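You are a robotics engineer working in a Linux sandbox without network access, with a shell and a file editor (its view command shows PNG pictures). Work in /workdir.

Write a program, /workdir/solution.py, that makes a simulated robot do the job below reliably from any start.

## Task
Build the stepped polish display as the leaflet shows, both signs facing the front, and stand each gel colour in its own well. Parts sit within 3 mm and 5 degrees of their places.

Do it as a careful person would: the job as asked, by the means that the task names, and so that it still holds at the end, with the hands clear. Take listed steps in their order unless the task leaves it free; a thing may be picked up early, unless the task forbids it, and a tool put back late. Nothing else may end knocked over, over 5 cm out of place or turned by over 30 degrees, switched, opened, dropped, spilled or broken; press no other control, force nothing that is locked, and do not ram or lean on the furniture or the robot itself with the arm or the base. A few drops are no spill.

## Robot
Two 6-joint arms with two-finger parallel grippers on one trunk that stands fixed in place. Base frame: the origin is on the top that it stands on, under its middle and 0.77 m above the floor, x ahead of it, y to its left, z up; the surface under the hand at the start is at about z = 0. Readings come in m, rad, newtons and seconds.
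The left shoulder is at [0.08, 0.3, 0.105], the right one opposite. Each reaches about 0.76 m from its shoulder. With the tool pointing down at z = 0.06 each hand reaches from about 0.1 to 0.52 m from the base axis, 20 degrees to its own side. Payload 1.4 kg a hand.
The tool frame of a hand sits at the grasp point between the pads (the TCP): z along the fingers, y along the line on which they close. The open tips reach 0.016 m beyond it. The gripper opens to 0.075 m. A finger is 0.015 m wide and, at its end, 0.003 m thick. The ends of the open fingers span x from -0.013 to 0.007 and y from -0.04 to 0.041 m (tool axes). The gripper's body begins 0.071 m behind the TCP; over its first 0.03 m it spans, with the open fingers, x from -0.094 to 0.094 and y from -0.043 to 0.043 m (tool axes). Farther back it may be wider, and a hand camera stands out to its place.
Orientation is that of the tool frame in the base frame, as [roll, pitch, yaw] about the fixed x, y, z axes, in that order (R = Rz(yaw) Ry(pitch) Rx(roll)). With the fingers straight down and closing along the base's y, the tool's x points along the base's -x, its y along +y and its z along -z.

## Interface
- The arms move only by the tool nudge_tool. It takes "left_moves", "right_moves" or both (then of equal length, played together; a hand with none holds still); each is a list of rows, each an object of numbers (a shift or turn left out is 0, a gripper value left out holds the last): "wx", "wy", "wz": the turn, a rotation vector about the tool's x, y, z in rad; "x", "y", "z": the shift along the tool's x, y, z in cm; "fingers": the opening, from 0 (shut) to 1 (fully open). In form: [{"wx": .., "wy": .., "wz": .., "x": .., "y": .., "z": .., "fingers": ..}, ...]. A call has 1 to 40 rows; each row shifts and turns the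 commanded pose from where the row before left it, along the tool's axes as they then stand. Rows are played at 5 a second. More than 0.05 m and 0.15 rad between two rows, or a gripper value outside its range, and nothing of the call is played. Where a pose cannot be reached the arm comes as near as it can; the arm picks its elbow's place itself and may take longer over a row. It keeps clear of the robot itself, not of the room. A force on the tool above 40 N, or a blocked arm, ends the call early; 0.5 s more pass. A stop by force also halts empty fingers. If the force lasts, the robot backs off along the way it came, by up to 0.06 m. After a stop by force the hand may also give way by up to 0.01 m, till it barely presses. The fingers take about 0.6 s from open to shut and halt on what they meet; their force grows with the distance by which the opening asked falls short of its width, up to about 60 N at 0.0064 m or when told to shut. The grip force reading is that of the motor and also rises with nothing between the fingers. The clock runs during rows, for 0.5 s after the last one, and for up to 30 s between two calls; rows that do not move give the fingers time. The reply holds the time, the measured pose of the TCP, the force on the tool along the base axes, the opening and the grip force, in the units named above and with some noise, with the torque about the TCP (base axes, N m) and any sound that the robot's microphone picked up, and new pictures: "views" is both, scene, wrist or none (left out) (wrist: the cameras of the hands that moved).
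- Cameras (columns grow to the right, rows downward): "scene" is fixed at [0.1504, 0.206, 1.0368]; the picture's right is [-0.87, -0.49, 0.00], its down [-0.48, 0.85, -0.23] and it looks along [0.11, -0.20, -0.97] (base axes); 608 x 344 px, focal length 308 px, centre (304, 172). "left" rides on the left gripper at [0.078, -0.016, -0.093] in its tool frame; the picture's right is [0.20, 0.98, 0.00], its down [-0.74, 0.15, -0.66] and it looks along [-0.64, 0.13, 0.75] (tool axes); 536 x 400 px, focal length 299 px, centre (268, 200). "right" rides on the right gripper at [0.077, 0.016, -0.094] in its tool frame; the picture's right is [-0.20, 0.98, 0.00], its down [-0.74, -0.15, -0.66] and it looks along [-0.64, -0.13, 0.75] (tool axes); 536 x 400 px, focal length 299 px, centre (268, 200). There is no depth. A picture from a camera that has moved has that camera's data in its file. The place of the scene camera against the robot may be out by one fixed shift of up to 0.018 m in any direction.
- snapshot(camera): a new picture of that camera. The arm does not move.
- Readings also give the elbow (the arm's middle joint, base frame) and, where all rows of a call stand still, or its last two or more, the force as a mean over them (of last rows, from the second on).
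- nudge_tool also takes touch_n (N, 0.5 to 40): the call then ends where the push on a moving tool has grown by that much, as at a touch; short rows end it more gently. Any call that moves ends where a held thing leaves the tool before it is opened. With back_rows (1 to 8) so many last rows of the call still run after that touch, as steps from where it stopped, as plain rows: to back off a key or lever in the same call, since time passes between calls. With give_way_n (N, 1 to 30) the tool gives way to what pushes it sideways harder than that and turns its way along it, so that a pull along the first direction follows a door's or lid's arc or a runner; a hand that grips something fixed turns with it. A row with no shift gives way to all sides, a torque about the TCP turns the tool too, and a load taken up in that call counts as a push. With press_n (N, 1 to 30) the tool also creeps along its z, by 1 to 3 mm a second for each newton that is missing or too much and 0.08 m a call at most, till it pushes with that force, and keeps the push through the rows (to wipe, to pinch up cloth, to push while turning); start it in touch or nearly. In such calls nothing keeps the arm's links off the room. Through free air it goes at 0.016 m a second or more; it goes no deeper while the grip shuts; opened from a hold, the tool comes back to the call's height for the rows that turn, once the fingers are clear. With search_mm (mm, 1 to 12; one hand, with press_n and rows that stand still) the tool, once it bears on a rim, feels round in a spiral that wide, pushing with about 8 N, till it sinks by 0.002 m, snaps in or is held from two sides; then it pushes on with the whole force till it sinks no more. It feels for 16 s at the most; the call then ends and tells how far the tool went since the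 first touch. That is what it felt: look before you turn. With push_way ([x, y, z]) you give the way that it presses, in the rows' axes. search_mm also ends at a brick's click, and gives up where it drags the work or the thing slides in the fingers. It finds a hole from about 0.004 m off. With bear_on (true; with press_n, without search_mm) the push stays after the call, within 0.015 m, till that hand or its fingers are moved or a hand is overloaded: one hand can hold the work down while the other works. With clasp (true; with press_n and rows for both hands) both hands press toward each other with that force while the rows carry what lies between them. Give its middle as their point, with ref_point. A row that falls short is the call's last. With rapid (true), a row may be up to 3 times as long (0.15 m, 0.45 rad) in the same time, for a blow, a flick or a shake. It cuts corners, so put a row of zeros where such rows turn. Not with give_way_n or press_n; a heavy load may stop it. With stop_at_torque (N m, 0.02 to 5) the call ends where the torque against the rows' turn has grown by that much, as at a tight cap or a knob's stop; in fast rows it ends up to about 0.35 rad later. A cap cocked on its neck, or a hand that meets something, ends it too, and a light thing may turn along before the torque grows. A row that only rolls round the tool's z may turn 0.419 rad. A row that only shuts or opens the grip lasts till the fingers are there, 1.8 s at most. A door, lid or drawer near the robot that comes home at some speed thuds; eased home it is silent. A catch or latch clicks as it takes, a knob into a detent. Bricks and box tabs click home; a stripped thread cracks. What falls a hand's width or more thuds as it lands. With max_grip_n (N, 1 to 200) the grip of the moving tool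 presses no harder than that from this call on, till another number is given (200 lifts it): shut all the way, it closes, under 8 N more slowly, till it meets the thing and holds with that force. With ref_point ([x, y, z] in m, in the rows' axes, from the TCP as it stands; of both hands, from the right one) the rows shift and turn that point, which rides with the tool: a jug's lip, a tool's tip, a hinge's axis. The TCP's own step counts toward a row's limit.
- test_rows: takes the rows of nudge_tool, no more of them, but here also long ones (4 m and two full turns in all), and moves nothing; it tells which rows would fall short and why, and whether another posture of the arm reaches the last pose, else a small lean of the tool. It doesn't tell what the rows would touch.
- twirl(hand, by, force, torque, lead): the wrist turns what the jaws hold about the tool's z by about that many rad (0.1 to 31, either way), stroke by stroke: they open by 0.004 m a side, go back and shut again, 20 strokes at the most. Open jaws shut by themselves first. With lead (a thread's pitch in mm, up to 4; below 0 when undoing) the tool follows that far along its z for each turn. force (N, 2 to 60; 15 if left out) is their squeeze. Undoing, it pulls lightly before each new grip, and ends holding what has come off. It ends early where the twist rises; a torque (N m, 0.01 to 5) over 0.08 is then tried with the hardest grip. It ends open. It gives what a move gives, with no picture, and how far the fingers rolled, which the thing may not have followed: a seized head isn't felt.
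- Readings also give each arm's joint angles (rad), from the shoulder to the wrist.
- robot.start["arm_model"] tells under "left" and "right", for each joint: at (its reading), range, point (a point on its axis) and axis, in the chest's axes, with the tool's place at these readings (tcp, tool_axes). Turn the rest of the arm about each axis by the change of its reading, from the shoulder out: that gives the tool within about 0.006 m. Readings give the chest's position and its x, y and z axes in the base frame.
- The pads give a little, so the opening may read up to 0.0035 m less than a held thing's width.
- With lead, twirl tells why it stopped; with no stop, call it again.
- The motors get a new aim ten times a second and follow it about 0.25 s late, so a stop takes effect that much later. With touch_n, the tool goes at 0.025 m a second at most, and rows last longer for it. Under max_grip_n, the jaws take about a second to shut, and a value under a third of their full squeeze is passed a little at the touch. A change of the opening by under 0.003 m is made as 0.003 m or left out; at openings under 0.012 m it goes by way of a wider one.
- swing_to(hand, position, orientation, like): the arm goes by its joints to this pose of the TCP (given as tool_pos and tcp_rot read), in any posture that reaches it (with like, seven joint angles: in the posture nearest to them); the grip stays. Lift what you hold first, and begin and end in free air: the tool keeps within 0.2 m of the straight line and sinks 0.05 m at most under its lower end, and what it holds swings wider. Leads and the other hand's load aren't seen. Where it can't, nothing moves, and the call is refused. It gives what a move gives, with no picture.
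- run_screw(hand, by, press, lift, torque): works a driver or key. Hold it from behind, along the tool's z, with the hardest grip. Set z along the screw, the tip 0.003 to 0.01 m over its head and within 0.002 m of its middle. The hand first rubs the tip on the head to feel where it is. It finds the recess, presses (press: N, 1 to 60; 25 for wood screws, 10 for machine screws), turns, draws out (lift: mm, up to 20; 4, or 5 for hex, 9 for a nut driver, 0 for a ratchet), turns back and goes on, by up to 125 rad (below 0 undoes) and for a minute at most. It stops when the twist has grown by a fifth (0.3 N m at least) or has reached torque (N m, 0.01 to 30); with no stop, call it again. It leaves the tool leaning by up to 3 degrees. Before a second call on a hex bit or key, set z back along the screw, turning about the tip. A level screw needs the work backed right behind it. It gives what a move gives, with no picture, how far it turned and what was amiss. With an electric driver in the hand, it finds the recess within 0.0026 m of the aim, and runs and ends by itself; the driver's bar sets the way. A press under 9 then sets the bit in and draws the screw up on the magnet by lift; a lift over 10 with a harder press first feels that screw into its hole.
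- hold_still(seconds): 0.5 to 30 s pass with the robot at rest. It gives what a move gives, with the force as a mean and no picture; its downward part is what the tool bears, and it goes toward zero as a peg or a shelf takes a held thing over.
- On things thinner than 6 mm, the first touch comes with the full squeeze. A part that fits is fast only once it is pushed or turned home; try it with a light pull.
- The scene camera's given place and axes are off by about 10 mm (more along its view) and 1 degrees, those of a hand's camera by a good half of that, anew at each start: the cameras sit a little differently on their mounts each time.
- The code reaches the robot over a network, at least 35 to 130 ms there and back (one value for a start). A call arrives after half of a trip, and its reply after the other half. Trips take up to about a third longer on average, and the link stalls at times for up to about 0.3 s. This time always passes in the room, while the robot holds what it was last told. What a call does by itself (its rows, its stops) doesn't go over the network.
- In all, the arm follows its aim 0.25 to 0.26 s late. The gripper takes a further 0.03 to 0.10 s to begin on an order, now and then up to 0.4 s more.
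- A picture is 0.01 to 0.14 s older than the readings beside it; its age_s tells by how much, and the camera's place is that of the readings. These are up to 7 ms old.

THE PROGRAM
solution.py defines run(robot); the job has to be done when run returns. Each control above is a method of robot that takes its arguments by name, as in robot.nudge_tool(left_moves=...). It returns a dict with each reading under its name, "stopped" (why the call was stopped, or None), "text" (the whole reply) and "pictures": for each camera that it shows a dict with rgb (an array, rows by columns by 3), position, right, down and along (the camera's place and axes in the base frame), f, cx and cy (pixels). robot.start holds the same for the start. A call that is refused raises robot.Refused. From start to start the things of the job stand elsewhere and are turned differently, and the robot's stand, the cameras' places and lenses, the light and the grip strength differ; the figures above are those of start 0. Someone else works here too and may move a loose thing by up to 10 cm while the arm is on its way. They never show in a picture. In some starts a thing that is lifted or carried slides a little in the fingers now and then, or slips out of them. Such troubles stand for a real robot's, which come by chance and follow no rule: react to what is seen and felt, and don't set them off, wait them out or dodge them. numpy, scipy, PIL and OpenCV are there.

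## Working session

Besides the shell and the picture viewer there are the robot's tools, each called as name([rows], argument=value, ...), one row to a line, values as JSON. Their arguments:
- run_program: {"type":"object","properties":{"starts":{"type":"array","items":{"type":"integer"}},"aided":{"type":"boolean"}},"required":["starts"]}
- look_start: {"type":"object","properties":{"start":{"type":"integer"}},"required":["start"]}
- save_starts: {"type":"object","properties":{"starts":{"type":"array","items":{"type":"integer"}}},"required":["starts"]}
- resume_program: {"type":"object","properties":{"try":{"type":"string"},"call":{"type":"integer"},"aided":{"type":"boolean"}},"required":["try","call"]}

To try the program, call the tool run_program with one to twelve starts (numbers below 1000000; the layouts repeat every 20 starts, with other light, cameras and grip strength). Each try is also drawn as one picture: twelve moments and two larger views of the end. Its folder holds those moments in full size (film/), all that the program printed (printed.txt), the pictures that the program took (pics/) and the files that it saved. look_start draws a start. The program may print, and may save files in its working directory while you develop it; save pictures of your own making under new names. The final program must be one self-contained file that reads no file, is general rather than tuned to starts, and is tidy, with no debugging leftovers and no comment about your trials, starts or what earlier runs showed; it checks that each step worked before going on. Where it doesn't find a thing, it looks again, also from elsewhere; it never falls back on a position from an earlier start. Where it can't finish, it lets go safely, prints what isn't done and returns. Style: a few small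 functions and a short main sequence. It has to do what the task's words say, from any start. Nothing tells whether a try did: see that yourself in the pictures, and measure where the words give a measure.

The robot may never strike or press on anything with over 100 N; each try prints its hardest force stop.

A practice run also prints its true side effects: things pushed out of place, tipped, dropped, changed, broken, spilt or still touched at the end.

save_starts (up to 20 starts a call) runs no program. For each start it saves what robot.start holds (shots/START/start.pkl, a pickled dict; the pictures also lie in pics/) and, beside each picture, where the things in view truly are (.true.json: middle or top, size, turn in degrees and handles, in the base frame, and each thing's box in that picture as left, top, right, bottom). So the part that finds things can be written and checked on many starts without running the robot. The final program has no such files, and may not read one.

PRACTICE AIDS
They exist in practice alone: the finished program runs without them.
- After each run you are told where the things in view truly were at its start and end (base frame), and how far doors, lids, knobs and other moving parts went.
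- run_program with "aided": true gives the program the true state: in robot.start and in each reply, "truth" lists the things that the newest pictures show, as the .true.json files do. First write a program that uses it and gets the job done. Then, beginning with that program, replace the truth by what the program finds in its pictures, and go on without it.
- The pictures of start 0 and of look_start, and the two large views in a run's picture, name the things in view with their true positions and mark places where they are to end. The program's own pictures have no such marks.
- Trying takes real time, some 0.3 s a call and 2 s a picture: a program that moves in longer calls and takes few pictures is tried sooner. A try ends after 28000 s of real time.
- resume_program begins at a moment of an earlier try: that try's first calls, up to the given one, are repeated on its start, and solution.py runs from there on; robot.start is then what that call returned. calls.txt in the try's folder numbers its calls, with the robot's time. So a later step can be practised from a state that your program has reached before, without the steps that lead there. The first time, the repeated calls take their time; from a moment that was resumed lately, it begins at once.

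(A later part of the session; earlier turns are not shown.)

```bash
cd /workdir; cat src/g_find.py src/h_hand.py
```

```text
# ---------------------------------------------------------------- the kinds of parts, and finding them

@dataclasses.dataclass
class Feel:
    """One step of feeling a part into its seat."""
    end: int  # 1 for the end that is far from the camera, -1 for the near one
    rim: float  # height over the seat at which that end may catch
    start: tuple  # where it begins, along and across the part; SAME is where the last step left the far end
    search: tuple = None  # how widely it pecks, along and across; without this it slides along


@dataclasses.dataclass
class Kind:
    shape: Shape
    count: int
    floor: float  # height of its foot while it is loose
    yaws: np.ndarray  # turns to search for
    turns: tuple  # turns that leave it as it was
    grasps: list  # poses of the hand on it, each with a cost
    width: float  # of the closed hand
    opening: float
    half: float  # from its middle to the ends that are felt in
    feels: list
    loose: np.ndarray  # doubt of its pose while loose
    snug: np.ndarray  # and once seated
    play: tuple = (2, 2, 2)  # and of its slide along and down the jaws and its pivot in them, where pictures tell
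    slope: float = 7  # how much higher the near end is held
    shy: float = 0  # how far it keeps to the front on its way down
    spare: float = 0  # how much wider the hand opens to fetch it
    trust: float = .6  # the share of its edges that a picture must show

    @property
    def depth(self):
        return self.feels[0].rim


SAME = np.nan
LYING, FALLEN = spread((8, 8, 0), (0, 0, 2.5)), spread((8, 8, 6), (8, 5, 2.5))
ASKEW = spread(2.5, 2.5)
PANELS = Kind(PANEL, 2, floor=4, yaws=np.arange(0, 360, 5.), turns=(0,),
              grasps=[(tool(0, y, z, 90, lean), .8 * k) for k, (y, z, lean) in enumerate(
                  [(-13, 38, 30), (-11, 48, 30), (22, 58, 45), (35, 76, 45), (45, 68, 55)])],
              width=5.5, opening=22, half=80, slope=8,
              feels=[Feel(1, 10, (-3, 0), (.3, 1)), Feel(-1, 10, (3.5, SAME), (0, 1))],
              loose=spread((8, 8, .3), (.1, 3, 2.5)), snug=spread(.25, (.1, 2, .15)))
POSTS = dataclasses.replace(  # a panel that lies flat is pinched across its post
    PANELS, width=21.5, opening=34,
    grasps=[(pitched(-90 * face) @ tool(z * face, 69, 12, yaw, lean), .05 * lean)
            for face, z, yaw, lean in itertools.product((1, -1), (100, 82), (0, 180), (6, 18))])
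SHELVES = Kind(SHELF, 3, floor=12, yaws=np.arange(0, 180, 4.), turns=(0, 180),
               grasps=[(tool(x, 0, 19, 0, lean), .02 * abs(x) + .01 * lean)
                       for x in (-21, 0, 21, 42, 63) for lean in (0, 12, 24)],
               width=41.5, opening=54, half=95, shy=8,
               feels=[Feel(1, 16, (0, 0), (1, 1)), Feel(-1, 16, (SAME, SAME), (1, 1))],
               loose=LYING, snug=spread((.8, .3, .2), (.3, .1, .15)))
HEADERS = Kind(HEADER, 1, floor=4, yaws=np.arange(0, 180, 3.), turns=(0,),
               grasps=[(tool(0, 0, 46, yaw, lean), .08 * lean) for yaw in (0, 180) for lean in (35, 39, 43)],
               width=3.5, opening=20, spare=6, half=95, play=(.24, 2, 2), slope=5.5,
               feels=[Feel(1, 30, (0, 4), (1.5, 0)), Feel(-1, 30, (SAME, 4), (1.2, 0)),
                      Feel(1, 20, (0, 0), (0, 1.3)), Feel(-1, 20, (0, SAME), (0, 1.3)),
                      Feel(1, 10, (0, SAME)), Feel(-1, 10, (SAME, SAME))],
               loose=spread((8, 8, .3), (3, .1, 2.5)), snug=spread((.7, .3, .2), (1.5, .1, .15)))
PRICES = Kind(PRICE, 1, floor=4, yaws=np.arange(0, 180, 6.), turns=(0,),
              grasps=[(tool(0, 0, 32, yaw, lean), .01 * lean) for yaw in (0, 180) for lean in (0, 12, 24)],
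              width=3.5, opening=14, spare=12, half=40, play=(1, 0, 0), slope=6, shy=7.5, trust=.45,
              feels=[Feel(1, 10, (-4, 0), (.3, 1)), Feel(-1, 10, (3.5, SAME), (0, 1))],
              loose=spread((8, 8, .3), (3, .1, 2.5)), snug=spread(.3, (1, .3, .4)))
BOTTLES = Kind(BOTTLE, 12, floor=4, yaws=np.zeros(1), turns=range(0, 360, 15),
               grasps=[(tool(0, 0, 60, 0, lean), .1 * abs(lean - 30)) for lean in (0, 28, 35, 41)],
               width=16.5, opening=34, half=14, slope=0, shy=4, trust=.5,
               feels=[Feel(1, 12, (0, 0), (1, 1))],
               loose=spread((6, 6, .5), 0), snug=spread(.6, (.5, .5, 0)))
KINDS = PANELS, SHELVES, BOTTLES, HEADERS, PRICES
SIDE_VIEWS = ((260, 170, 230, 26, -105), (260, 210, 230, 26, -70), (260, 370, 230, 26, -105),
              (200, 450, 230, 26, 105), (270, 330, 230, 26, 80), (230, 300, 215, 18, 0))
MIDDLE_VIEWS = ((195, 125, 215, 20, 0), (190, 130, 215, 26, 100), (190, 200, 215, 32, 115), (150, 200, 215, 32, 25))


def showing(shot, thing, spots):
    """The pixels of those spots of the thing that nothing else hides."""
    points = apply(thing.pose, spots)
    return shot.index(points[shot.in_view(points, skip=thing)])


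def lettering(shots, sign):
    """Positive where the pictures show lettering on the sign's front or none on its back, else negative."""
    total = 0
    for shot in shots:
        eye = apply(inv(sign.pose), shot.camera.pose[:3, 3])
        face = shot.image[showing(shot, sign, grid(span(30, 1.5), [2 * np.sign(eye[1])], np.arange(18, 32, 1.5)))]
        if len(face) > 150:
            dark, bright = np.percentile(face[:, 1], (20, 92)) + 10
            total -= np.log(bright / dark / 2.4) * eye[1] / norm(eye)
    return total


def face_about(shots, thing):
    """If this is a sign with its lettering on what was taken for its back, turn its pose round."""
    if isinstance(thing.shape, Sign) and lettering(shots, thing) < 0:
        thing.local = thing.local @ at(yaw=180)


def colour_misses(shots, bottle, names):
    """How unlike each of the named colours the bottle looks."""
    spots = grid((-3, 3), (-3, 3), (20, 28, 50, 58, 66))
    pixels = np.vstack([shot.image[showing(shot, bottle, spots)] for shot in shots])
    seen = np.median(pixels, 0) if len(pixels) else np.full(3, 128)
    return [norm(np.log((seen + 15) / np.add(COLOURS[name], 15))) ** 2 for name in names]


def overlaps(cell, thing, gap):
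    """Whether the middle of this thing is within the gap of a known one."""
    middle = apply(thing.pose, [thing.shape.cloud.mean(0)])
    return any(other.shape.distance(apply(inv(other.pose), middle)) < gap for other in cell.things)


def sunk(cell, thing):
    """How deep the thing seems to be in the base or the table."""
    return -min(0, *clearances(thing.shape.cloud, [thing.pose], [cell.base]))


def identify(cell, shots, side):
    """Add the loose things that these shots show on one side of the table."""
    known, hands = cell.things, [shot.blockers for shot in shots]
    for kind in KINDS:
        wanted, step = cell.lacks(kind), 4 if kind is BOTTLES else 6
        places = grid(np.arange(130, 520, step), side * np.arange(60, 660, step), [kind.floor])
        for thing in search(shots, kind.shape, places, kind.yaws, kind.loose, 3, wanted and wanted + 5):
            if wanted and .27 < thing.merit < .55 and not overlaps(cell, thing, 15):
                reconsider(shots, thing)
            if wanted and thing.merit > .42 and not overlaps(cell, thing, 15) and sunk(cell, thing) < 3:
                cell.loose.append(thing)
                wanted -= 1
        for shot, hand in zip(shots, hands):
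            shot.blockers = hand + cell.things
    new = cell.without(*known)
    for thing in new:
        face_about(shots, thing)
    bottles = [thing for thing in new if thing.shape is BOTTLE]
    names = [name for name in COLOURS if all(thing.colour != name for thing in known)]
    misses = np.reshape([colour_misses(shots, bottle, names) for bottle in bottles], (len(bottles), len(names)))
    for i, j in zip(*linear_sum_assignment(misses)):
        bottles[i].colour = names[j]
    LOG('hues', _hues(misses, names)) if bottles else 0
    LOG('found', *['\n   %s %s %.2f' % (NAME(t), P(t.pose), t.merit) for t in new], shots=shots[:3], things=new)


def viewpoints(cell, arm, views, shift=0):
    """Bring the hand in turn to those of these views (x, y, z, lean, roll) that it can safely take up."""
    for x, y, z, lean, roll in views:
        place = at(x - abs(shift) / 2, arm.side * (y + shift), z)
        view = tool(*place[:3, 3], arm.bearing(place), lean) @ at(yaw=arm.side * roll)
        if not arm.load and rate(arm, [view], 75, cell.things) < -2:
            park(cell, cell.other(arm))
            go(cell, arm, view, 75)
            yield view


def find_fallen(cell, kind, test, top, slopes):
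    """Look everywhere for a part that has come down aslant: first away from the known things, then on them too."""
    views, yaws = MIDDLE_VIEWS + SIDE_VIEWS[2:], np.arange(0, 360 / len(kind.turns), 6)
    shots = [arm.still(arm.picture()) for arm in cell.arms for _ in viewpoints(cell, arm, views)]
    places = grid(np.arange(50, 400, 9), span(420, 9), np.arange(0, 110, 12) if kind is SHELVES else (3, 11, 19, 31))
    for shot in shots:
        shot.blockers += cell.without(cell.base)
    for depth in (900, 170):
        for shot in shots:
            shot.free = shot.clear_to(depth)
        hits, shown = np.sum([shot.gather(shot.coloured(test), places[:, None] + [0, 0, top]) for shot in shots], 0)
        for part in search(shots, kind.shape, places[hits > .6 * shown], yaws, FALLEN, 5, 8, slopes):
            if part.merit > .3:
                reconsider(shots, part)
            if part.merit > .3 and part.support > .78 and not overlaps(cell, part, -1):
                part.local = up(sunk(cell, part)) @ part.local
                cell.loose.append(part)
            LOG('fallen', depth, len(shots), P(part.pose), part.merit, part.support, part.seen, shots=shots[:3], things=[part])
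            if not cell.lacks(kind):
                return


def take_stock(cell):
    """Note afresh where the loose parts are, looking again from other places while any is missing."""
    arms = [arm for arm in cell.arms[::-1] if not arm.load]
    cell.loose = [part for part in cell.loose if part.parent or all(part.pose[1, 3] * arm.side < 0 for arm in arms)]
    for shift in (0, -45, 45):
        for arm in arms:
            identify(cell, [arm.still(arm.picture()) for _ in viewpoints(cell, arm, SIDE_VIEWS, shift)], arm.side)
        cell.loose = [part for part in cell.loose if part.shape is not SHELF or part.parent or part.support > .7]
        if cell.lacks(SHELVES):
            find_fallen(cell, SHELVES, is_rosy, 16, span(27, 9))
        if cell.lacks(PANELS):
            find_fallen(cell, PANELS, is_white, 3, (-100, -90, -78, -65, 0, 65, 78, 90, 100))
        if not any(cell.lacks(kind) for kind in KINDS):
            return
    if cell.lacks(SHELVES) or cell.lacks(PANELS):
        raise Missing("a shelf or a side panel was not found in a pose to take it from")


def find(cell, kind, colour):
    """The loose parts of this kind, or those of them that lie astray."""
    def known():
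        return [part for part in cell.loose if part.shape is kind.shape and part.colour == colour]

    if not known():
        take_stock(cell)
    if not known():
        raise Missing("a part was not found standing anywhere")
    return [part for part in known() if part.doubt is not kind.loose] or known()


def read_sign(cell, kind, sign):
    """Look at a sign's face, to learn where its ends are and which side is lettered."""
    views = [level(sign.pose) @ at(yaw=side + turn) @ tool(0, -back, z, 90, lean)
             for turn in (0, -30, 30) for side in (0, 180) for back, z, lean in ((35, 100, 25), (90, 65, 35))]
    shot = view_from(cell, views, 75)
    sign.doubt = np.maximum(sign.doubt, kind.loose)
    hone([shot], sign, 24)
    LOG('read', P(sign.pose), sign.support, sign.seen, lettering([shot], sign), shots=[shot], things=[sign])
    if sign.support < kind.trust or abs(lettering([shot], sign)) < .15:
        raise Failed("the sign cannot be read where it was")
    face_about([shot], sign)
    sign.doubt = spread((kind.play[0], 2, .3), (1.5, .1, 1))


# ---------------------------------------------------------------- taking and placing

def reach_for(cell, arm, thing, grasp, opening, trust=.6):
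    """Bring the open hand down to the grasp, looking twice on the way; if it lands on the thing, try beside."""
    planned = thing.pose
    go(cell, arm, hovering(planned, 50) @ grasp, opening)
    for reach, rise in ((15, 26), (5, 20)):
        shot = cell.shot(arm)
        hone([shot], thing, reach)
        LOG('reach', P(thing.pose), thing.support, thing.seen, shots=[shot], things=[thing])
        if thing.support < trust or norm(offset(planned, thing.pose)[:3]) > 22:
            raise Failed("it is not where it was")
        arm.settle(hovering(thing.pose, rise) @ grasp, 0, 1)
    for aside in (0, 1.5, -1.5, 3, -3):
        goal, over, clear = (hovering(thing.pose, rise) @ grasp @ at(y=aside) for rise in (0, 15, 20))
        arm.settle(over, .8, 2)
        LOG('  over', offset(goal, arm.pose) / spread(1, 1))
        arm.slide(goal, 4)
        LOG('  down', offset(goal, arm.pose) / spread(1, 1))
        if arm.pose[2, 3] < goal[2, 3] + 5:
            return
        arm.slide(clear, 4)
    raise Failed("the fingers did not get round it")


def take(arm, thing, grasp, width, opening, play=(2, 2, 2)):
    """Close the hand; the thing then rides in the jaws, where it can only slide and pivot between the pads."""
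    arm.grip(0)
    slip = offset(thing.pose @ grasp, arm.pose)
    LOG('take', arm.width, slip / spread(1, 1))
    if abs(arm.width - width) > 3.2:
        arm.grip(opening)
        raise Failed("the fingers missed it")
    upright = inv(grasp) @ level(grasp)
    doubt = spread((play[0], .12, play[1]), (.15, play[2], .15))
    jaws = Body(moved(np.eye(4), -slip * [1, 0, 1, 0, 1, 0]) @ upright, doubt, parent=arm)
    thing.local, thing.doubt, thing.parent, thing.home = inv(grasp @ upright), np.zeros(6), jaws, None
    arm.load, arm.grasped = thing, (arm.pose, arm.width, opening)


def see_load(cell, arm):
    """Fit the held part, which may have slid and pivoted between the pads, until it rests; gives the last shot."""
    part, jaws = arm.load, arm.load.parent
    pivots = [np.r_[0, 0, 0, 0, angle * DEG, 0] for angle in sorted(span(16 * (jaws.doubt[4] > 0), 4), key=abs)]
    shifts = grid(span(6 * jaws.doubt[0], 1.5), [0], np.arange(-27, 7, 1.5) if jaws.doubt[2] else [0])
    for _ in range(3):
        shot, was = cell.shot(arm), jaws.local
        best_fit([shot], [part], jaws, pivots, shifts, bonus=.13)
        LOG('held', part.support, part.seen, offset(was, jaws.local) / spread(1, 1), shots=[shot], things=[part])
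        if norm(offset(was, jaws.local)[:3]) < 3:
            break
    return shot


def watch_load(cell, arm):
    """Learn from the other hand's view of it where the ends of a held sign are against the display."""
    other, part = cell.other(arm), arm.load
    park(cell, other, pose(cell.base.pose[:3, 3]) @ mirrored(other, -60, 110, 190, 15, 40))
    shot, seen = cell.shot(other), part.double(cell.base, spread((3, 0, 3), (0, 2, 0)))
    snap([shot], other, cell.display, grid(*[span(9, 1.5)] * 3), 2)
    fit([shot], cell.display)
    if best_fit([shot], [seen] + cell.display, seen, [np.zeros(6)], grid(span(9, 1), [0], span(9, 1))) > .7:
        LOG('watch', offset(part.pose, seen.pose) / spread(1, 1), [round(t.support, 2) for t in cell.display + [seen]], shots=[shot], things=cell.display + [seen])
        arm.local = holding(arm, seen.pose)


def let_go(arm, opening, doubt):
    """Open the hand; a side panel stays pressed down meanwhile, so that it does not tip in its slot."""
    if arm.load.shape is not PANEL:
        arm.relax()
    arm.load.attach(None, doubt)
    arm.load = None
    arm.grip(opening)


def holding(arm, T):
    """The tool pose that brings the held thing to T."""
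    return T @ inv(arm.load.pose) @ arm.pose


def displaced(seat, tip, far, near):
    """The pose that leaves a part's ends, at plus and minus tip, this far from their places."""
    return seat @ pose(np.add(far, near) / 2, rot(np.cross(tip, np.subtract(far, near)) / (2 * tip @ tip)))


def astray(part, seat, point):
    """How far this point of the part is from its place, in the seat's axes."""
    return apply(inv(seat) @ part.pose, point) - point


def sight(cell, arm, afresh=False):
    """Learn from the pictures where the held part is against the display."""
    shot, part, base = see_load(cell, arm), arm.load, cell.base
    was = base.local
    if afresh:
        align(shot, base, cell.display)
    fit([shot], cell.display + [part], (6, 4, 3, 2, 2))
    LOG('align', [round(t.support, 2) for t in cell.display + [part]], shots=[shot], things=cell.display + [part])
    if support(cell.display) < .5:
        raise Failed("the display is not where it was")
    if part.shape is HEADER:
        watch_load(cell, arm)
    if not afresh:  # what has changed since is play in the arm
        arm.local, base.local = was @ inv(base.local) @ arm.local, was


def feel_in(cell, arm, kind, seat, tip, feel, spots):
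    """Press one end of the held part on the rim at spot after spot until it sinks, looking in between."""
    def command(spot, height):
        far, near = np.r_[spot, height], np.r_[spot, height + kind.slope]
        if feel.end < 0:
            far, near = np.r_[astray(arm.load, seat(), tip)[:2], feel.rim - 6], far
            far = far + tip * (tip @ (near - far)) / (tip @ tip)
        return arm.aim(holding(arm, displaced(seat(), tip, far, near)))

    bias = np.zeros(2)
    for k, spot in enumerate(spots):
        lifted, pressed = command(spot + bias, feel.rim + 2.5), command(spot + bias, feel.rim - 4)
        if feel.search:
            arm.play(arm.line(arm.command, lifted, 4) + [lifted] + arm.line(lifted, pressed, 2.3))
        else:
            arm.play(arm.line(arm.command, pressed, 1) + [pressed])
        miss = astray(arm.load, seat(), feel.end * tip) - np.r_[spot, feel.rim]
        LOG('    peck', feel.end, feel.rim, miss + np.r_[spot, 0], spot, arm.force)
        if feel.search and norm(miss[:2]) > 9:
            return False
        if not -1.3 < miss[2] < 3:
            return miss[2] < 0
        bias = np.clip(bias - .5 * miss[:2], -2, 2)
        if feel.search and k % 2 == 0:
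            sight(cell, arm)
            LOG('      seen', astray(arm.load, seat(), feel.end * tip) - [0, 0, feel.rim])
    return False


def push_home(arm, seat, tip):
    """Press the held part down where it stands, harder and with more of a wiggle until it is home."""
    ends = np.array([astray(arm.load, seat, end) for end in (tip, -tip)]) * [1, 1, 0]
    for extra, wiggle, gap in ((2, 0, 1.2), (4, 0, 1.8), (6, 1.5, 2.5), (8, 2.5, 5)):
        goal = arm.aim(holding(arm, displaced(seat, tip, *ends - [0, 0, extra])))
        round_it = [pose(point) @ goal for point in circle(0, wiggle, 0, 8) if wiggle]
        arm.play(arm.line(arm.command, goal, 3) + round_it + [goal])
        LOG('  push', astray(arm.load, seat, tip), astray(arm.load, seat, -tip), arm.force)
        if max(astray(arm.load, seat, end)[2] for end in (tip, -tip)) < gap:
            return True
    return False


def sound(arm, seat, tip, spot, slope):
    """Learn how low a part hangs in the hand, by standing its far end on a surface at this spot."""
    def over(height):
        return holding(arm, up(height) @ displaced(seat, tip, spot, spot + [0, 0, slope]))

    arm.settle(over(14), .8, 2)
    arm.slide(over(-8), 2.5)
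    LOG('  sound', astray(arm.load, seat, tip) - spot, arm.force)
    arm.load.local = arm.load.local @ up(spot[2] - astray(arm.load, seat, tip)[2])
    arm.slide(over(7), 2.5)


def line_up(cell, arm, kind, seat, tip, start):
    """Bring the held part just over its seat, by sight."""
    front = -(inv(seat()) @ cell.base.pose)[:3, 1] * kind.shy
    for height, shyness, afresh in ((7, .3, True), (3, .05, False)):
        sight(cell, arm, afresh)
        LOG('   is', offset(seat(), arm.load.pose) / spread(1, 1))
        if afresh and not arm.load.parent.doubt[2]:
            sound(arm, seat(), tip, np.r_[start, kind.depth] + front, kind.slope)
        hover = np.r_[start, kind.depth + height] + shyness * front
        arm.settle(holding(arm, displaced(seat(), tip, hover, hover + [0, 0, kind.slope])), .6, 2)


def insert(cell, arm, kind, seat, scatter):
    """Line the held part up, feel its far end in, then its near end, and push it home."""
    facing = (inv(arm.load.pose) @ arm.pose)[:3, 0] * [-1, -1, 0]
    facing = facing / norm(facing)
    tip, axes, turns = kind.half * facing, np.array([facing[:2], [-facing[1], facing[0]]]), np.arange(16)
    spiral = scatter * turns[:, None] ** .5 * np.c_[np.cos(2.4 * turns), np.sin(2.4 * turns)]
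    to_and_fro = np.outer(np.r_[0:13:1.4, 13:-16:-1.4, -16:16:1.4], [1, 0])
    line_up(cell, arm, kind, seat, tip, kind.feels[0].start @ axes)
    for feel in kind.feels:
        start = np.where(np.isnan(feel.start), axes @ astray(arm.load, seat(), tip)[:2], feel.start)
        spots = start + (spiral * feel.search if feel.search else to_and_fro)
        if not feel_in(cell, arm, kind, seat, tip, feel, spots @ axes):
            return False
    return push_home(arm, seat(), tip)


def align(shot, base, mates):
    """Shift the display to where this shot shows it."""
    snap([shot], base, mates, grid(span(8, 1), span(8, 1), [0]), 2)


def approaches(arm, kind, T, grasp, rise, obstacles, least=2):
    """An option for each way round in which the hand can come down on a part at T."""
    for turn in kind.turns:
        poses = [T @ at(z=z, yaw=turn) @ grasp for z in (rise, rise / 2, 0)]
        twist = abs(wrap(heading(poses[0]) + 180 - arm.bearing(poses[0])))
        cramp = max(0, .14 - arm.motors(poses[0])[1])  # a joint trails its command, so it never gets to its limit
        cost = rate(arm, poses, kind.opening, obstacles, least) + (twist / 120) ** 2 + 15 * cramp
        yield cost, arm, poses, at(yaw=turn)


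def plan_grasp(cell, kind, parts, seat):
    """The nearest and handiest of these parts, with an arm and a grasp that also suit the seat."""
    for arm in sorted(cell.arms, key=lambda arm: -arm.side * parts[0].pose[1, 3]):
        options = []
        for grasp, cost in kind.grasps:
            cost += min(way[0] for way in approaches(arm, kind, seat, grasp, kind.depth + 20, cell.without(*parts)))
            for part in parts if cost < np.inf else ():
                options += [(cost + own + .02 * part.pose[0, 3], arm, poses, (arm, part, turn, grasp))
                            for own, _, poses, turn in approaches(arm, kind, part.pose, grasp, 50, cell.without(part))]
        plan = choose(cell, options)
        if plan:
            return plan


def pick_up(cell, kind, arm, part, turn, grasp):
    loose = part.parent is None
    opening = kind.opening + kind.spare * loose
    part.local = part.local @ turn
    reach_for(cell, arm, part, grasp, opening, kind.trust)
    take(arm, part, grasp, kind.width, opening, kind.play)
    if loose:
        cell.vacated.append((kind.shape, level(part.pose)))
    arm.slide(up(16) @ arm.pose, 4)
    arm.slide(up(24) @ arm.pose)
    shot = see_load(cell, arm)
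    LOG('colour', part.colour, sorted(zip(np.round(colour_misses([shot], part, COLOURS), 2), COLOURS))[:3]) if part.colour else 0
    return arm


def free_spots(cell, kind, part):
    """Places where a shelf or a bottle can be put aside, the handiest first."""
    spots = [spot for shape, spot in cell.vacated if shape is kind.shape and kind in (SHELVES, BOTTLES)]
    spots += [cell.base.pose @ at(x, -138) for x in (65, 0, -65) if kind is BOTTLES]
    spots.sort(key=lambda spot: -norm(spot[:2, 3] - [80, -300]) if kind is BOTTLES else spot[0, 3])
    return [spot for spot in spots if min(clearances(part.shape.cloud, [up(13) @ spot], cell.without(part))) > 12]


def turn_for(cell, arm, kind, T, rise):
    """The way round in which the hand can best bring its load down to T, if there is one."""
    grasp = inv(arm.load.pose) @ arm.pose
    return choose(cell, approaches(arm, kind, T, grasp, rise, cell.without(arm.load), -1))


def set_down(cell, arm, kind, spots):
    """Stand the held part on the first of these spots that is in reach."""
    part = arm.load
    for spot in spots:
        turn = turn_for(cell, arm, kind, spot, 30)
        if turn is not None:
            go(cell, arm, holding(arm, up(30) @ spot @ turn))
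            see_load(cell, arm)
            arm.settle(holding(arm, up(10) @ spot @ turn), 1, 2)
            arm.slide(holding(arm, up(-1) @ spot @ turn), 3)
            let_go(arm, kind.opening, kind.loose)
            part.local = at(*part.pose[:2, 3], spot[2, 3], heading(part.pose))
            arm.slide(up(40) @ arm.pose, 8)
            return
    raise Failed("its place is out of reach")


def meeting(cell, arm, panel, pinch):
    """The cost and the pose at which this hand best holds out a panel, pinched like this, for the other one."""
    obstacles, options = cell.without(panel), [(np.inf, None)]
    for x, y, z, yaw, slope in grid((220, 270), (0, -80), (110, 150), range(0, 360, 20), (22, 42)):
        T = at(x, y * arm.side, z, yaw) @ pitched(-slope * np.sign(pinch[0, 3]))
        cost = rate(arm, [T @ pinch], POSTS.opening, obstacles)
        if cost < np.inf and min(clearances(PANEL.cloud, [T], obstacles)) > 15:
            poses = [T @ up(rise) @ PANELS.grasps[0][0] for rise in (50, 0)]
            options.append((cost + rate(cell.other(arm), poses, PANELS.opening, obstacles) + z / 500, T))
    return min(options, key=lambda option: option[0])


def plan_pinch(cell, panel):
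    """An arm and a grasp for a panel that lies flat."""
    options = []
    for arm, (pinch, cost) in itertools.product(cell.arms, POSTS.grasps):
        poses = [hovering(panel.pose, rise) @ pinch for rise in (50, 25, 7)]
        cost += rate(arm, poses, POSTS.opening, cell.without(panel))
        if cost < np.inf:
            options.append((cost + meeting(cell, arm, panel, pinch)[0], arm, poses, (arm, panel, np.eye(4), pinch)))
    return choose(cell, options)


def pass_on(cell, giver, seat):
    """Hold a pinched panel up for the other hand, which takes it by its faces; gives that hand."""
    taker, panel, grasp = cell.other(giver), giver.load, PANELS.grasps[0][0]
    cost, T = meeting(cell, giver, panel, inv(panel.pose) @ giver.pose)
    LOG('meeting', cost, T if T is None else P(T))
    if cost == np.inf:
        raise Failed("the hands cannot meet")
    park(cell, taker)
    go(cell, giver, holding(giver, T))
    see_load(cell, giver)
    giver.settle(holding(giver, T), 2, 2)
    panel.doubt = ASKEW
    reach_for(cell, taker, panel, grasp, PANELS.opening)
    take(taker, panel, grasp, PANELS.width, PANELS.opening)
    taker.grasped = (seat @ up(10) @ grasp, *taker.grasped[1:])
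    giver.load = None
    giver.grip(POSTS.opening)
    giver.slide(giver.pose @ up(-40), 6)
    park(cell, giver)
    see_load(cell, taker)
    return taker


def fetch(cell, kind, parts, seat):
    """Pick up one of these parts for the seat, moving it first if it lies awkwardly; gives the arm."""
    part = parts[0]
    if isinstance(kind.shape, Sign) and part.parent is None:
        read_sign(cell, kind, part)
    if kind is PANELS and tilt(part.pose) > 45:
        kind, plan = POSTS, plan_pinch(cell, part)
    else:
        plan = plan_grasp(cell, kind, parts, seat)
    for spot in [] if plan else free_spots(cell, kind, part):
        move = plan_grasp(cell, kind, [part], spot)
        if move:
            set_down(cell, pick_up(cell, kind, *move), kind, [spot])
            plan = plan_grasp(cell, kind, [part], seat)
        if plan:
            break
    if not plan:
        raise Failed("no grasp fits")
    return pick_up(cell, kind, *plan)


def place(cell, arm, kind, seat):
    """Put the held part in its seat and let go."""
    part = arm.load
    turn = turn_for(cell, arm, kind, seat(), kind.depth + 20)
    if turn is None:
        set_down(cell, arm, kind, free_spots(cell, kind, part))
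        raise Failed("it has to be taken afresh")
    above = pose(cell.base.pose[:3, :3] @ [0, -kind.shy, kind.depth + 20])
    go(cell, arm, holding(arm, above @ seat() @ turn))
    for scatter in (.42, .6, .8):
        if insert(cell, arm, kind, lambda: seat() @ turn, scatter):
            let_go(arm, kind.opening, kind.loose)
            part.local = seat()
            arm.slide(up(kind.depth + 20) @ arm.pose, 8)
            return
        arm.slide(up(kind.depth + 10 - astray(part, seat(), np.zeros(3))[2]) @ arm.pose, 4)
        arm.slide(holding(arm, above @ seat() @ turn), 4)
    raise Failed("it did not go in")
```

```bash
cd /workdir; cat src/i_base.py src/j_job.py; cat dbg.py build.sh
```

```text
# ---------------------------------------------------------------- the base

SURVEY = ((205, 125, 165, 48, 12), (190, 140, 125, 45, 26), (220, 70, 130, 5, 5),
          (171, 45, 150, 81, 19), (290, 125, 125, 105, 0), (270, 70, 150, 155, -32))


def survey(cell):
    """Look at the middle of the table with both hands; gives the base and the free lane it lies in."""
    arms, views = cell.arms, []
    for arm in arms:
        park(cell, arm)
    for arm in arms:
        for view in SURVEY:
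            arm.travel(mirrored(arm, *view))
            views.append((arm, arm.picture()))
        park(cell, arm)
        calibrate_camera(arm, [picture for owner, picture in views if owner is arm])
    resting = [arm.reading for arm in arms]
    base = calibrate(views)
    lane = None if base is None else free_lane(views, base[1, 3])
    for arm, reading in zip(arms, resting):
        arm.locate(reading)
    if base is None:
        raise Failed("the base was not found")
    for arm in arms:
        arm.doubt = spread(1.5, .35)
    cell.base, cell.lane = Body(base, LYING, BASE), lane


def locate_base(cell):
    """Look for the base, with all that stands on it, from above; only its slots tell which way round it lies."""
    base, mates = cell.base, cell.display
    for shot in (cell.shot(arm) for arm in cell.arms for _ in viewpoints(cell, arm, MIDDLE_VIEWS)):
        start = {body: body.local for body in unsure([shot], mates)}
        best, guesses = (0, start), [base.local] + [thing.pose for thing in find_base(shot, LYING)[:3]]
        for guess, turn in itertools.product(guesses, (0, 180)):
            base.local = at(*guess[:2, 3], 0, heading(guess) + turn)
            align(shot, base, mates)
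            fit([shot], mates)
            LOG('locate', P(base.pose), base.support, base.seen, support(mates), shots=[shot], things=mates)
            if support(mates) > max(best[0], .75) and sum(mate.seen for mate in mates) > 200:
                best = support(mates), {body: body.local for body in start}
            restore(start)
        restore(best[1])
        if best[0]:
            return
    raise Failed("the base was not found")


def free_lane(views, middle):
    """The right and left limits of the bare wood between the trays."""
    across, wood = np.arange(-300, 300, 2.), []
    points = grid(across, np.arange(220, 400, 6), [4])[:, [1, 0, 2]]
    for arm, picture in views:
        shot = arm.recall(picture)
        r, g, b = shot.image[shot.index(points)].T
        wood.append(np.where(shot.in_view(points), np.where((r > 1.15 * b) & (g > b), 1, -1), 0))
    taken = across[(np.sum(wood, 0).reshape(len(across), -1) < 0).mean(1) > .3]
    return max([-300, *taken[taken < middle - 80]]), min([300, *taken[taken > middle + 80]])


def rim_grasps():
    """One finger in a long slot and one outside the base."""
    for side, y, facing, lean in itertools.product((-1, 1), (8, -45, 60), (90, -90), (0, 15)):
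        yield tool(side * 109.25, y, 25, facing, lean), .02 * lean + .004 * abs(y - 8)


def plan_stroke(cell, start, goal, pivot):
    """The arm, grasp and way that bring the base nearest to its goal in one go."""
    turn = wrap(heading(goal) - heading(start))
    turns = [turn + 90 * k for k in sorted(range(-4, 5), key=lambda k: abs(wrap(90 * k))) if abs(turn + 90 * k) < 215]
    for turn in turns:
        way, options = [start, up(55) @ start], []
        if abs(turn) > 12:
            way += [at(*pivot, 55, heading(start) + share * turn) for share in np.linspace(0, 1, 7)]
        way += [at(*goal[:2, 3], height, heading(start) + turn) for height in (55, 0)]
        for arm, (grasp, cost) in itertools.product(cell.arms, rim_grasps()):
            poses = [T @ grasp for T in way[1:2] + way]
            options.append((cost + rate(arm, poses, 26, cell.loose), arm, poses, (arm, grasp, way)))
        plan = choose(cell, options)
        if plan:
            return plan
    raise Failed("the base cannot be reached")


def turn_base(cell):
    """Set the base down between the trays with its front to the robot."""
    base, lane = cell.base, cell.lane
    goal = at(255, np.clip(np.clip(np.mean(lane), -40, 30), lane[0] + 130, lane[1] - 130), 0, -90)
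    pivot = 255, max(lane[0] + 166, np.mean(lane))
    for _ in range(5):
        if norm(offset(base.pose, goal) / spread(10, 4)) < 1:
            base.doubt = spread((2, 2, 0), (0, 0, .7))
            return
        arm, grasp, way = plan_stroke(cell, base.pose, goal, pivot)
        reach_for(cell, arm, base, grasp, 25.5)
        take(arm, base, grasp, 21.5, 25.5)
        for start, end in zip(way[:-2], way[1:-1]):
            count = int(norm(offset(start, end) / spread(25, 16))) + 1
            for k in range(1, count + 1):
                arm.slide(moved(start, offset(start, end) * k / count) @ grasp)
                arm.learn(1)
        arm.lead = np.zeros(6)
        arm.slide(way[-1] @ grasp, 5)
        let_go(arm, 25.5, LYING)
        base.local = at(*base.pose[:2, 3], 0, heading(base.pose))
        arm.slide(up(50) @ arm.pose, 10)
        if hone([cell.shot(arm)], base, 12) < .7:
            raise Failed("the base is not where it was put")
    raise Failed("the base did not come to its place")


# ---------------------------------------------------------------- the job

ROWS = "front shelf", "middle shelf", "back shelf"
SIDES = "left side panel", "right side panel"
LEAFLET = (  # stage by stage, each part's name, kind, place on the base, and the parts that carry it
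    [(name, PANELS, at(x, 8, 6), ()) for name, x in zip(SIDES, (-95, 95))],
    [(name, SHELVES, at(0, y + 8, z + 6), SIDES) for name, (y, z) in zip(ROWS, STEPS)],
    [("header sign", HEADERS, at(0, 77, 141), SIDES), ("price sign", PRICES, at(0, -87, 6), ())],
    [(name, BOTTLES, at(x, STEPS[row][0] + 8, STEPS[row][1] + 10), (ROWS[row],))
     for name, (row, x) in zip(COLOURS, itertools.product((2, 1, 0), WELLS))])
FRONT_VIEWS = tool(0, -20, 205, 90, 35), tool(-75, -75, 150, 50, 25), tool(75, -75, 150, 130, 25)


def seat_of(cell, kind, home, carriers):
    """A place on the base, shifted with the parts that carry it."""
    shifts = []
    for part in (cell.built[name] for name in carriers):
        point = apply(inv(part.home), home[:3, 3] + [0, 0, kind.depth])
        point[0] *= part.shape is SHELF
        shifts.append(apply(part.local, point) - apply(part.home, point))
    return cell.base.pose @ pose(np.mean(shifts or [np.zeros(3)], 0)) @ home


def view_display(cell, view):
    """A shot from this place over the base, with the display fitted to it."""
    shot = view_from(cell, [cell.base.pose @ at(y=-back) @ view for back in (0, 20, 40)], 20)
    align(shot, cell.base, cell.display)
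    fit([shot], cell.display)
    LOG('view', [round(t.support, 2) for t in cell.display], shots=[shot], things=cell.display)
    return shot


def sits(shot, part, kind):
    """Whether the shot shows this part in its place."""
    if part.seen > 30 and part.support < .8:
        stray = part.double(part.parent, ASKEW)
        if hone([shot], stray, 10, (1, -1, 2, -2)) > max(part.support + .15, kind.trust):
            part.local, part.support = stray.local, stray.support
    eye = apply(inv(part.parent.pose), shot.camera.pose[:3, 3])
    seen, wanted = (apply(T, part.shape.corners) - eye for T in (part.local, part.home))
    misfit = (norm(np.cross(seen, wanted), axis=1) / norm(seen, axis=1)).max()  # across the line of sight
    LOG('  sits', NAME(part), part.support, part.seen, misfit, offset(part.home, part.local) / spread(1, 1))
    facing = not isinstance(part.shape, Sign) or lettering([shot], part) > .08
    LOG('  facing', lettering([shot], part)) if isinstance(part.shape, Sign) else 0
    return part.seen > 30 and part.support > kind.trust and misfit < 3.5 and facing


def confirm(cell, steps, *first):
    """See that these parts are in their places; one that no view shows there counts as loose again."""
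    shots, doubtful = [], {name: kind for name, kind, *_ in steps}
    for shot in itertools.chain(first, (view_display(cell, view) for view in FRONT_VIEWS)):
        shots.append(shot.fix_to(cell.base))
        doubtful = {name: kind for name, kind in doubtful.items() if not sits(shot, cell.built[name], kind)}
        if not doubtful:
            return
        restore({cell.built[name]: cell.built[name].home for name in doubtful})
    for name, kind in doubtful.items():
        part = cell.built.pop(name)
        part.attach(cell.base, ASKEW)
        if hone(shots, part, 12, (1, -1, 2, -2)) < kind.trust:
            part.attach(None, kind.loose)
        face_about(shots, part)
        LOG('astray', P(part.pose), part.support, part.seen, shots=shots[:3], things=[part])
        cell.loose.append(part)
    raise Failed(f"the {name} does not sit in its place")


def build(cell, name, kind, home, carriers):
    """Fetch a part, put it in its place, and see that it stays there."""
    seat = functools.partial(seat_of, cell, kind, home, carriers)
    LOG('=====', name)
    arm = next((arm for arm in cell.arms if arm.load), None)
    arm = arm or fetch(cell, kind, find(cell, kind, name if kind is BOTTLES else None), seat())
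    if kind is PANELS and arm.grasped[1] > 2 * kind.width:
        arm = pass_on(cell, arm, seat())
    part = arm.load
    place(cell, arm, kind, seat)
    part.attach(cell.base, kind.snug, home)
    cell.loose.remove(part)
    cell.built[name] = part
    shot = cell.shot(arm)
    align(shot, cell.base, cell.display)
    fit([shot], cell.display)
    LOG('free', shots=[shot], things=cell.display)
    confirm(cell, [(name, kind)], shot)


def complete(cell, stage):
    for step in stage:
        if step[0] not in cell.built:
            build(cell, *step)
    confirm(cell, stage)


def withdraw(cell, arm):
    """Lift the hand out of where it was working, and note if its load is gone."""
    if arm.load and arm.width < arm.grasped[1] - 2:
        cell.loose = [thing for thing in cell.loose if thing is not arm.load]
        arm.load.attach(None, LYING)
        arm.load = None
        arm.grip(arm.grasped[2])
    if arm.load and arm.load.shape is BASE:
        arm.slide(up(-arm.load.pose[2, 3]) @ arm.pose, 5)
        let_go(arm, arm.grasped[2], LYING)
    with contextlib.suppress(Failed):
        for rise in (20, 20):
            if rate(arm, [up(rise) @ arm.pose], arm.width, []) < np.inf:
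                arm.slide(up(rise) @ arm.pose, 6)
    park(cell, arm)


def recover(cell):
    """After a mishap, get the hands clear and look at everything afresh."""
    for arm in sorted(cell.arms, key=lambda arm: bool(arm.load)):
        withdraw(cell, arm)
    if cell.base:
        locate_base(cell)
        take_stock(cell)


def persist(cell, action, *arguments):
    """Do a step, and try again while it goes wrong no more than six times without progress."""
    setbacks = []
    while True:
        try:
            if setbacks:
                recover(cell)
            return action(cell, *arguments)
        except Failed as trouble:
            LOG('FAILED', action.__name__, trouble)
            setbacks.append(len(cell.built))
            if setbacks.count(setbacks[-1]) > 6:
                raise


def put_back(cell, arm):
    """Return the hand's load to where it was taken from."""
    place, _, opening = arm.grasped
    go(cell, arm, up(40) @ place)
    arm.settle(up(16) @ place, .6, 3)
    arm.slide(place, 3)
    let_go(arm, opening, LYING)


def finish(cell):
    """Leave both hands empty and clear of the work."""
    for arm in cell.arms:
        with contextlib.suppress(Failed, arm.robot.Refused):
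            if arm.load:
                withdraw(cell, arm)
            if arm.load:
                put_back(cell, arm)
            withdraw(cell, arm)


def run(robot):
    cell = Cell(robot)
    try:
        persist(cell, survey)
        persist(cell, take_stock)
        persist(cell, turn_base)
        for stage in LEAFLET:
            persist(cell, complete, stage)
        print("The display is finished.")
    except (Failed, Missing, robot.Refused) as trouble:
        missing = [name for stage in LEAFLET for name, *_ in stage if name not in cell.built]
        print(f"Stopped, because {trouble}. Not done:", ", ".join(missing) or "the last check")
    finish(cell)

import pickle,os,json,glob
np.set_printoptions(precision=2,suppress=True,linewidth=200,legacy='1.25')
def P(T): return '(%.1f %.1f %.1f y%.1f t%.1f)'%(*T[:3,3],heading(T),tilt(T))
_n=[0]
def _overlay(shot,things,s=1.5):
    im=cv2.resize(shot.rgb.astype(np.uint8),None,fx=s,fy=s,interpolation=cv2.INTER_CUBIC).copy()
    for t in things:
        r=shot.edges(t)
        if not len(r):continue
        px,n=shot.trace(t.pose,r);m=shot.match(t.pose,r,2);ok=(m[2]>.1)&(abs(((m[0]-px)*n).sum(1))<.9)
        for u,o in zip(px,ok): cv2.circle(im,tuple(int(v) for v in np.round(((u+.5)*s-.5)*16)),10,(0,255,0) if o else (255,0,0),-1,cv2.LINE_AA,4)
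    return im
def LOG(*a,shots=(),things=()):
    tag=''
    if shots:
        _n[0]+=1;tag='#%d'%_n[0]
        _dump(_n[0],a,shots[0],things)
        cv2.imwrite('o%03d.jpg'%_n[0],np.hstack([_overlay(s,things) for s in shots])[...,::-1],[cv2.IMWRITE_JPEG_QUALITY,92])
    with open('log.txt','a') as f: print(tag,*[round(x,2) if isinstance(x,float) else x for x in a],file=f)
def truths(robot_start_no):
    d={(t['name'],tuple(t['centre'])):t for f in glob.glob(f'/workdir/shots/{robot_start_no%20}/pics/*.true.json') for t in json.load(open(f))['things']}
    return [(t['name'],at(1000*t['centre'][0],1000*t['centre'][1],1000*t['foot_top_z'][0],t['yaw'])) for t in d.values()]
def which(base):
    return min(range(20),key=lambda s:norm(offset(dict(truths(s))['display base'],base)/spread(1,1)))
PECKS=[];CHOSE={}
def NAME(t): return t.colour or [n for n in ('PANEL','SHELF','HEADER','PRICE','BOTTLE','BASE') if globals()[n] is t.shape][0]

def _sname(shape):
    for n in ('PANEL','SHELF','HEADER','PRICE','BOTTLE','BASE','WRIST','CAMERA'):
        if globals()[n] is shape: return n
    return 'F%d'%FINGERS.index(shape)
def _dump(k,a,shot,things):
    bodies=list(dict.fromkeys(b for t in [shot.camera,*shot.blockers,*things] for b in t.chain()))
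    ix=lambda b:None if b is None else bodies.index(b)
    d=dict(k=k,text=str(a[0]),sum=int(shot.rgb.sum()),f=shot.focal,c=shot.centre+.5,cam=ix(shot.camera),blockers=[ix(b) for b in shot.blockers],things=[ix(b) for b in things],
        bodies=[(b.local,b.doubt,b.shape and _sname(b.shape),ix(b.parent),b.home,b.colour,b.support,b.seen) for b in bodies])
    with open('scenes.pkl','ab') as f: pickle.dump(d,f)

def _hues(m,names):
    i,j=linear_sum_assignment(m);c=m[i,j].sum();out=[]
    for a,b in zip(i,j):
        n=m.copy();n[a,b]=1e3;p,q=linear_sum_assignment(n)
        out.append('%s %.2f/%.2f%s'%(names[b],m[a,b],min(n[p,q].sum()-c,9),'' if m[a].argmin()==b else '!'+names[m[a].argmin()]))
    return ' '.join(out)
#!/bin/bash
cat src/*.py dbg.py $1 > solution.py
cat >> solution.py <<'F'

_run=run
def run(robot):
    import traceback
    try: _run(robot)
    except BaseException as e: LOG('CRASH',traceback.format_exc()[-900:]);print('CRASH',str(e)[:100])
F
python3 -c "exec(open('solution.py').read())"
```

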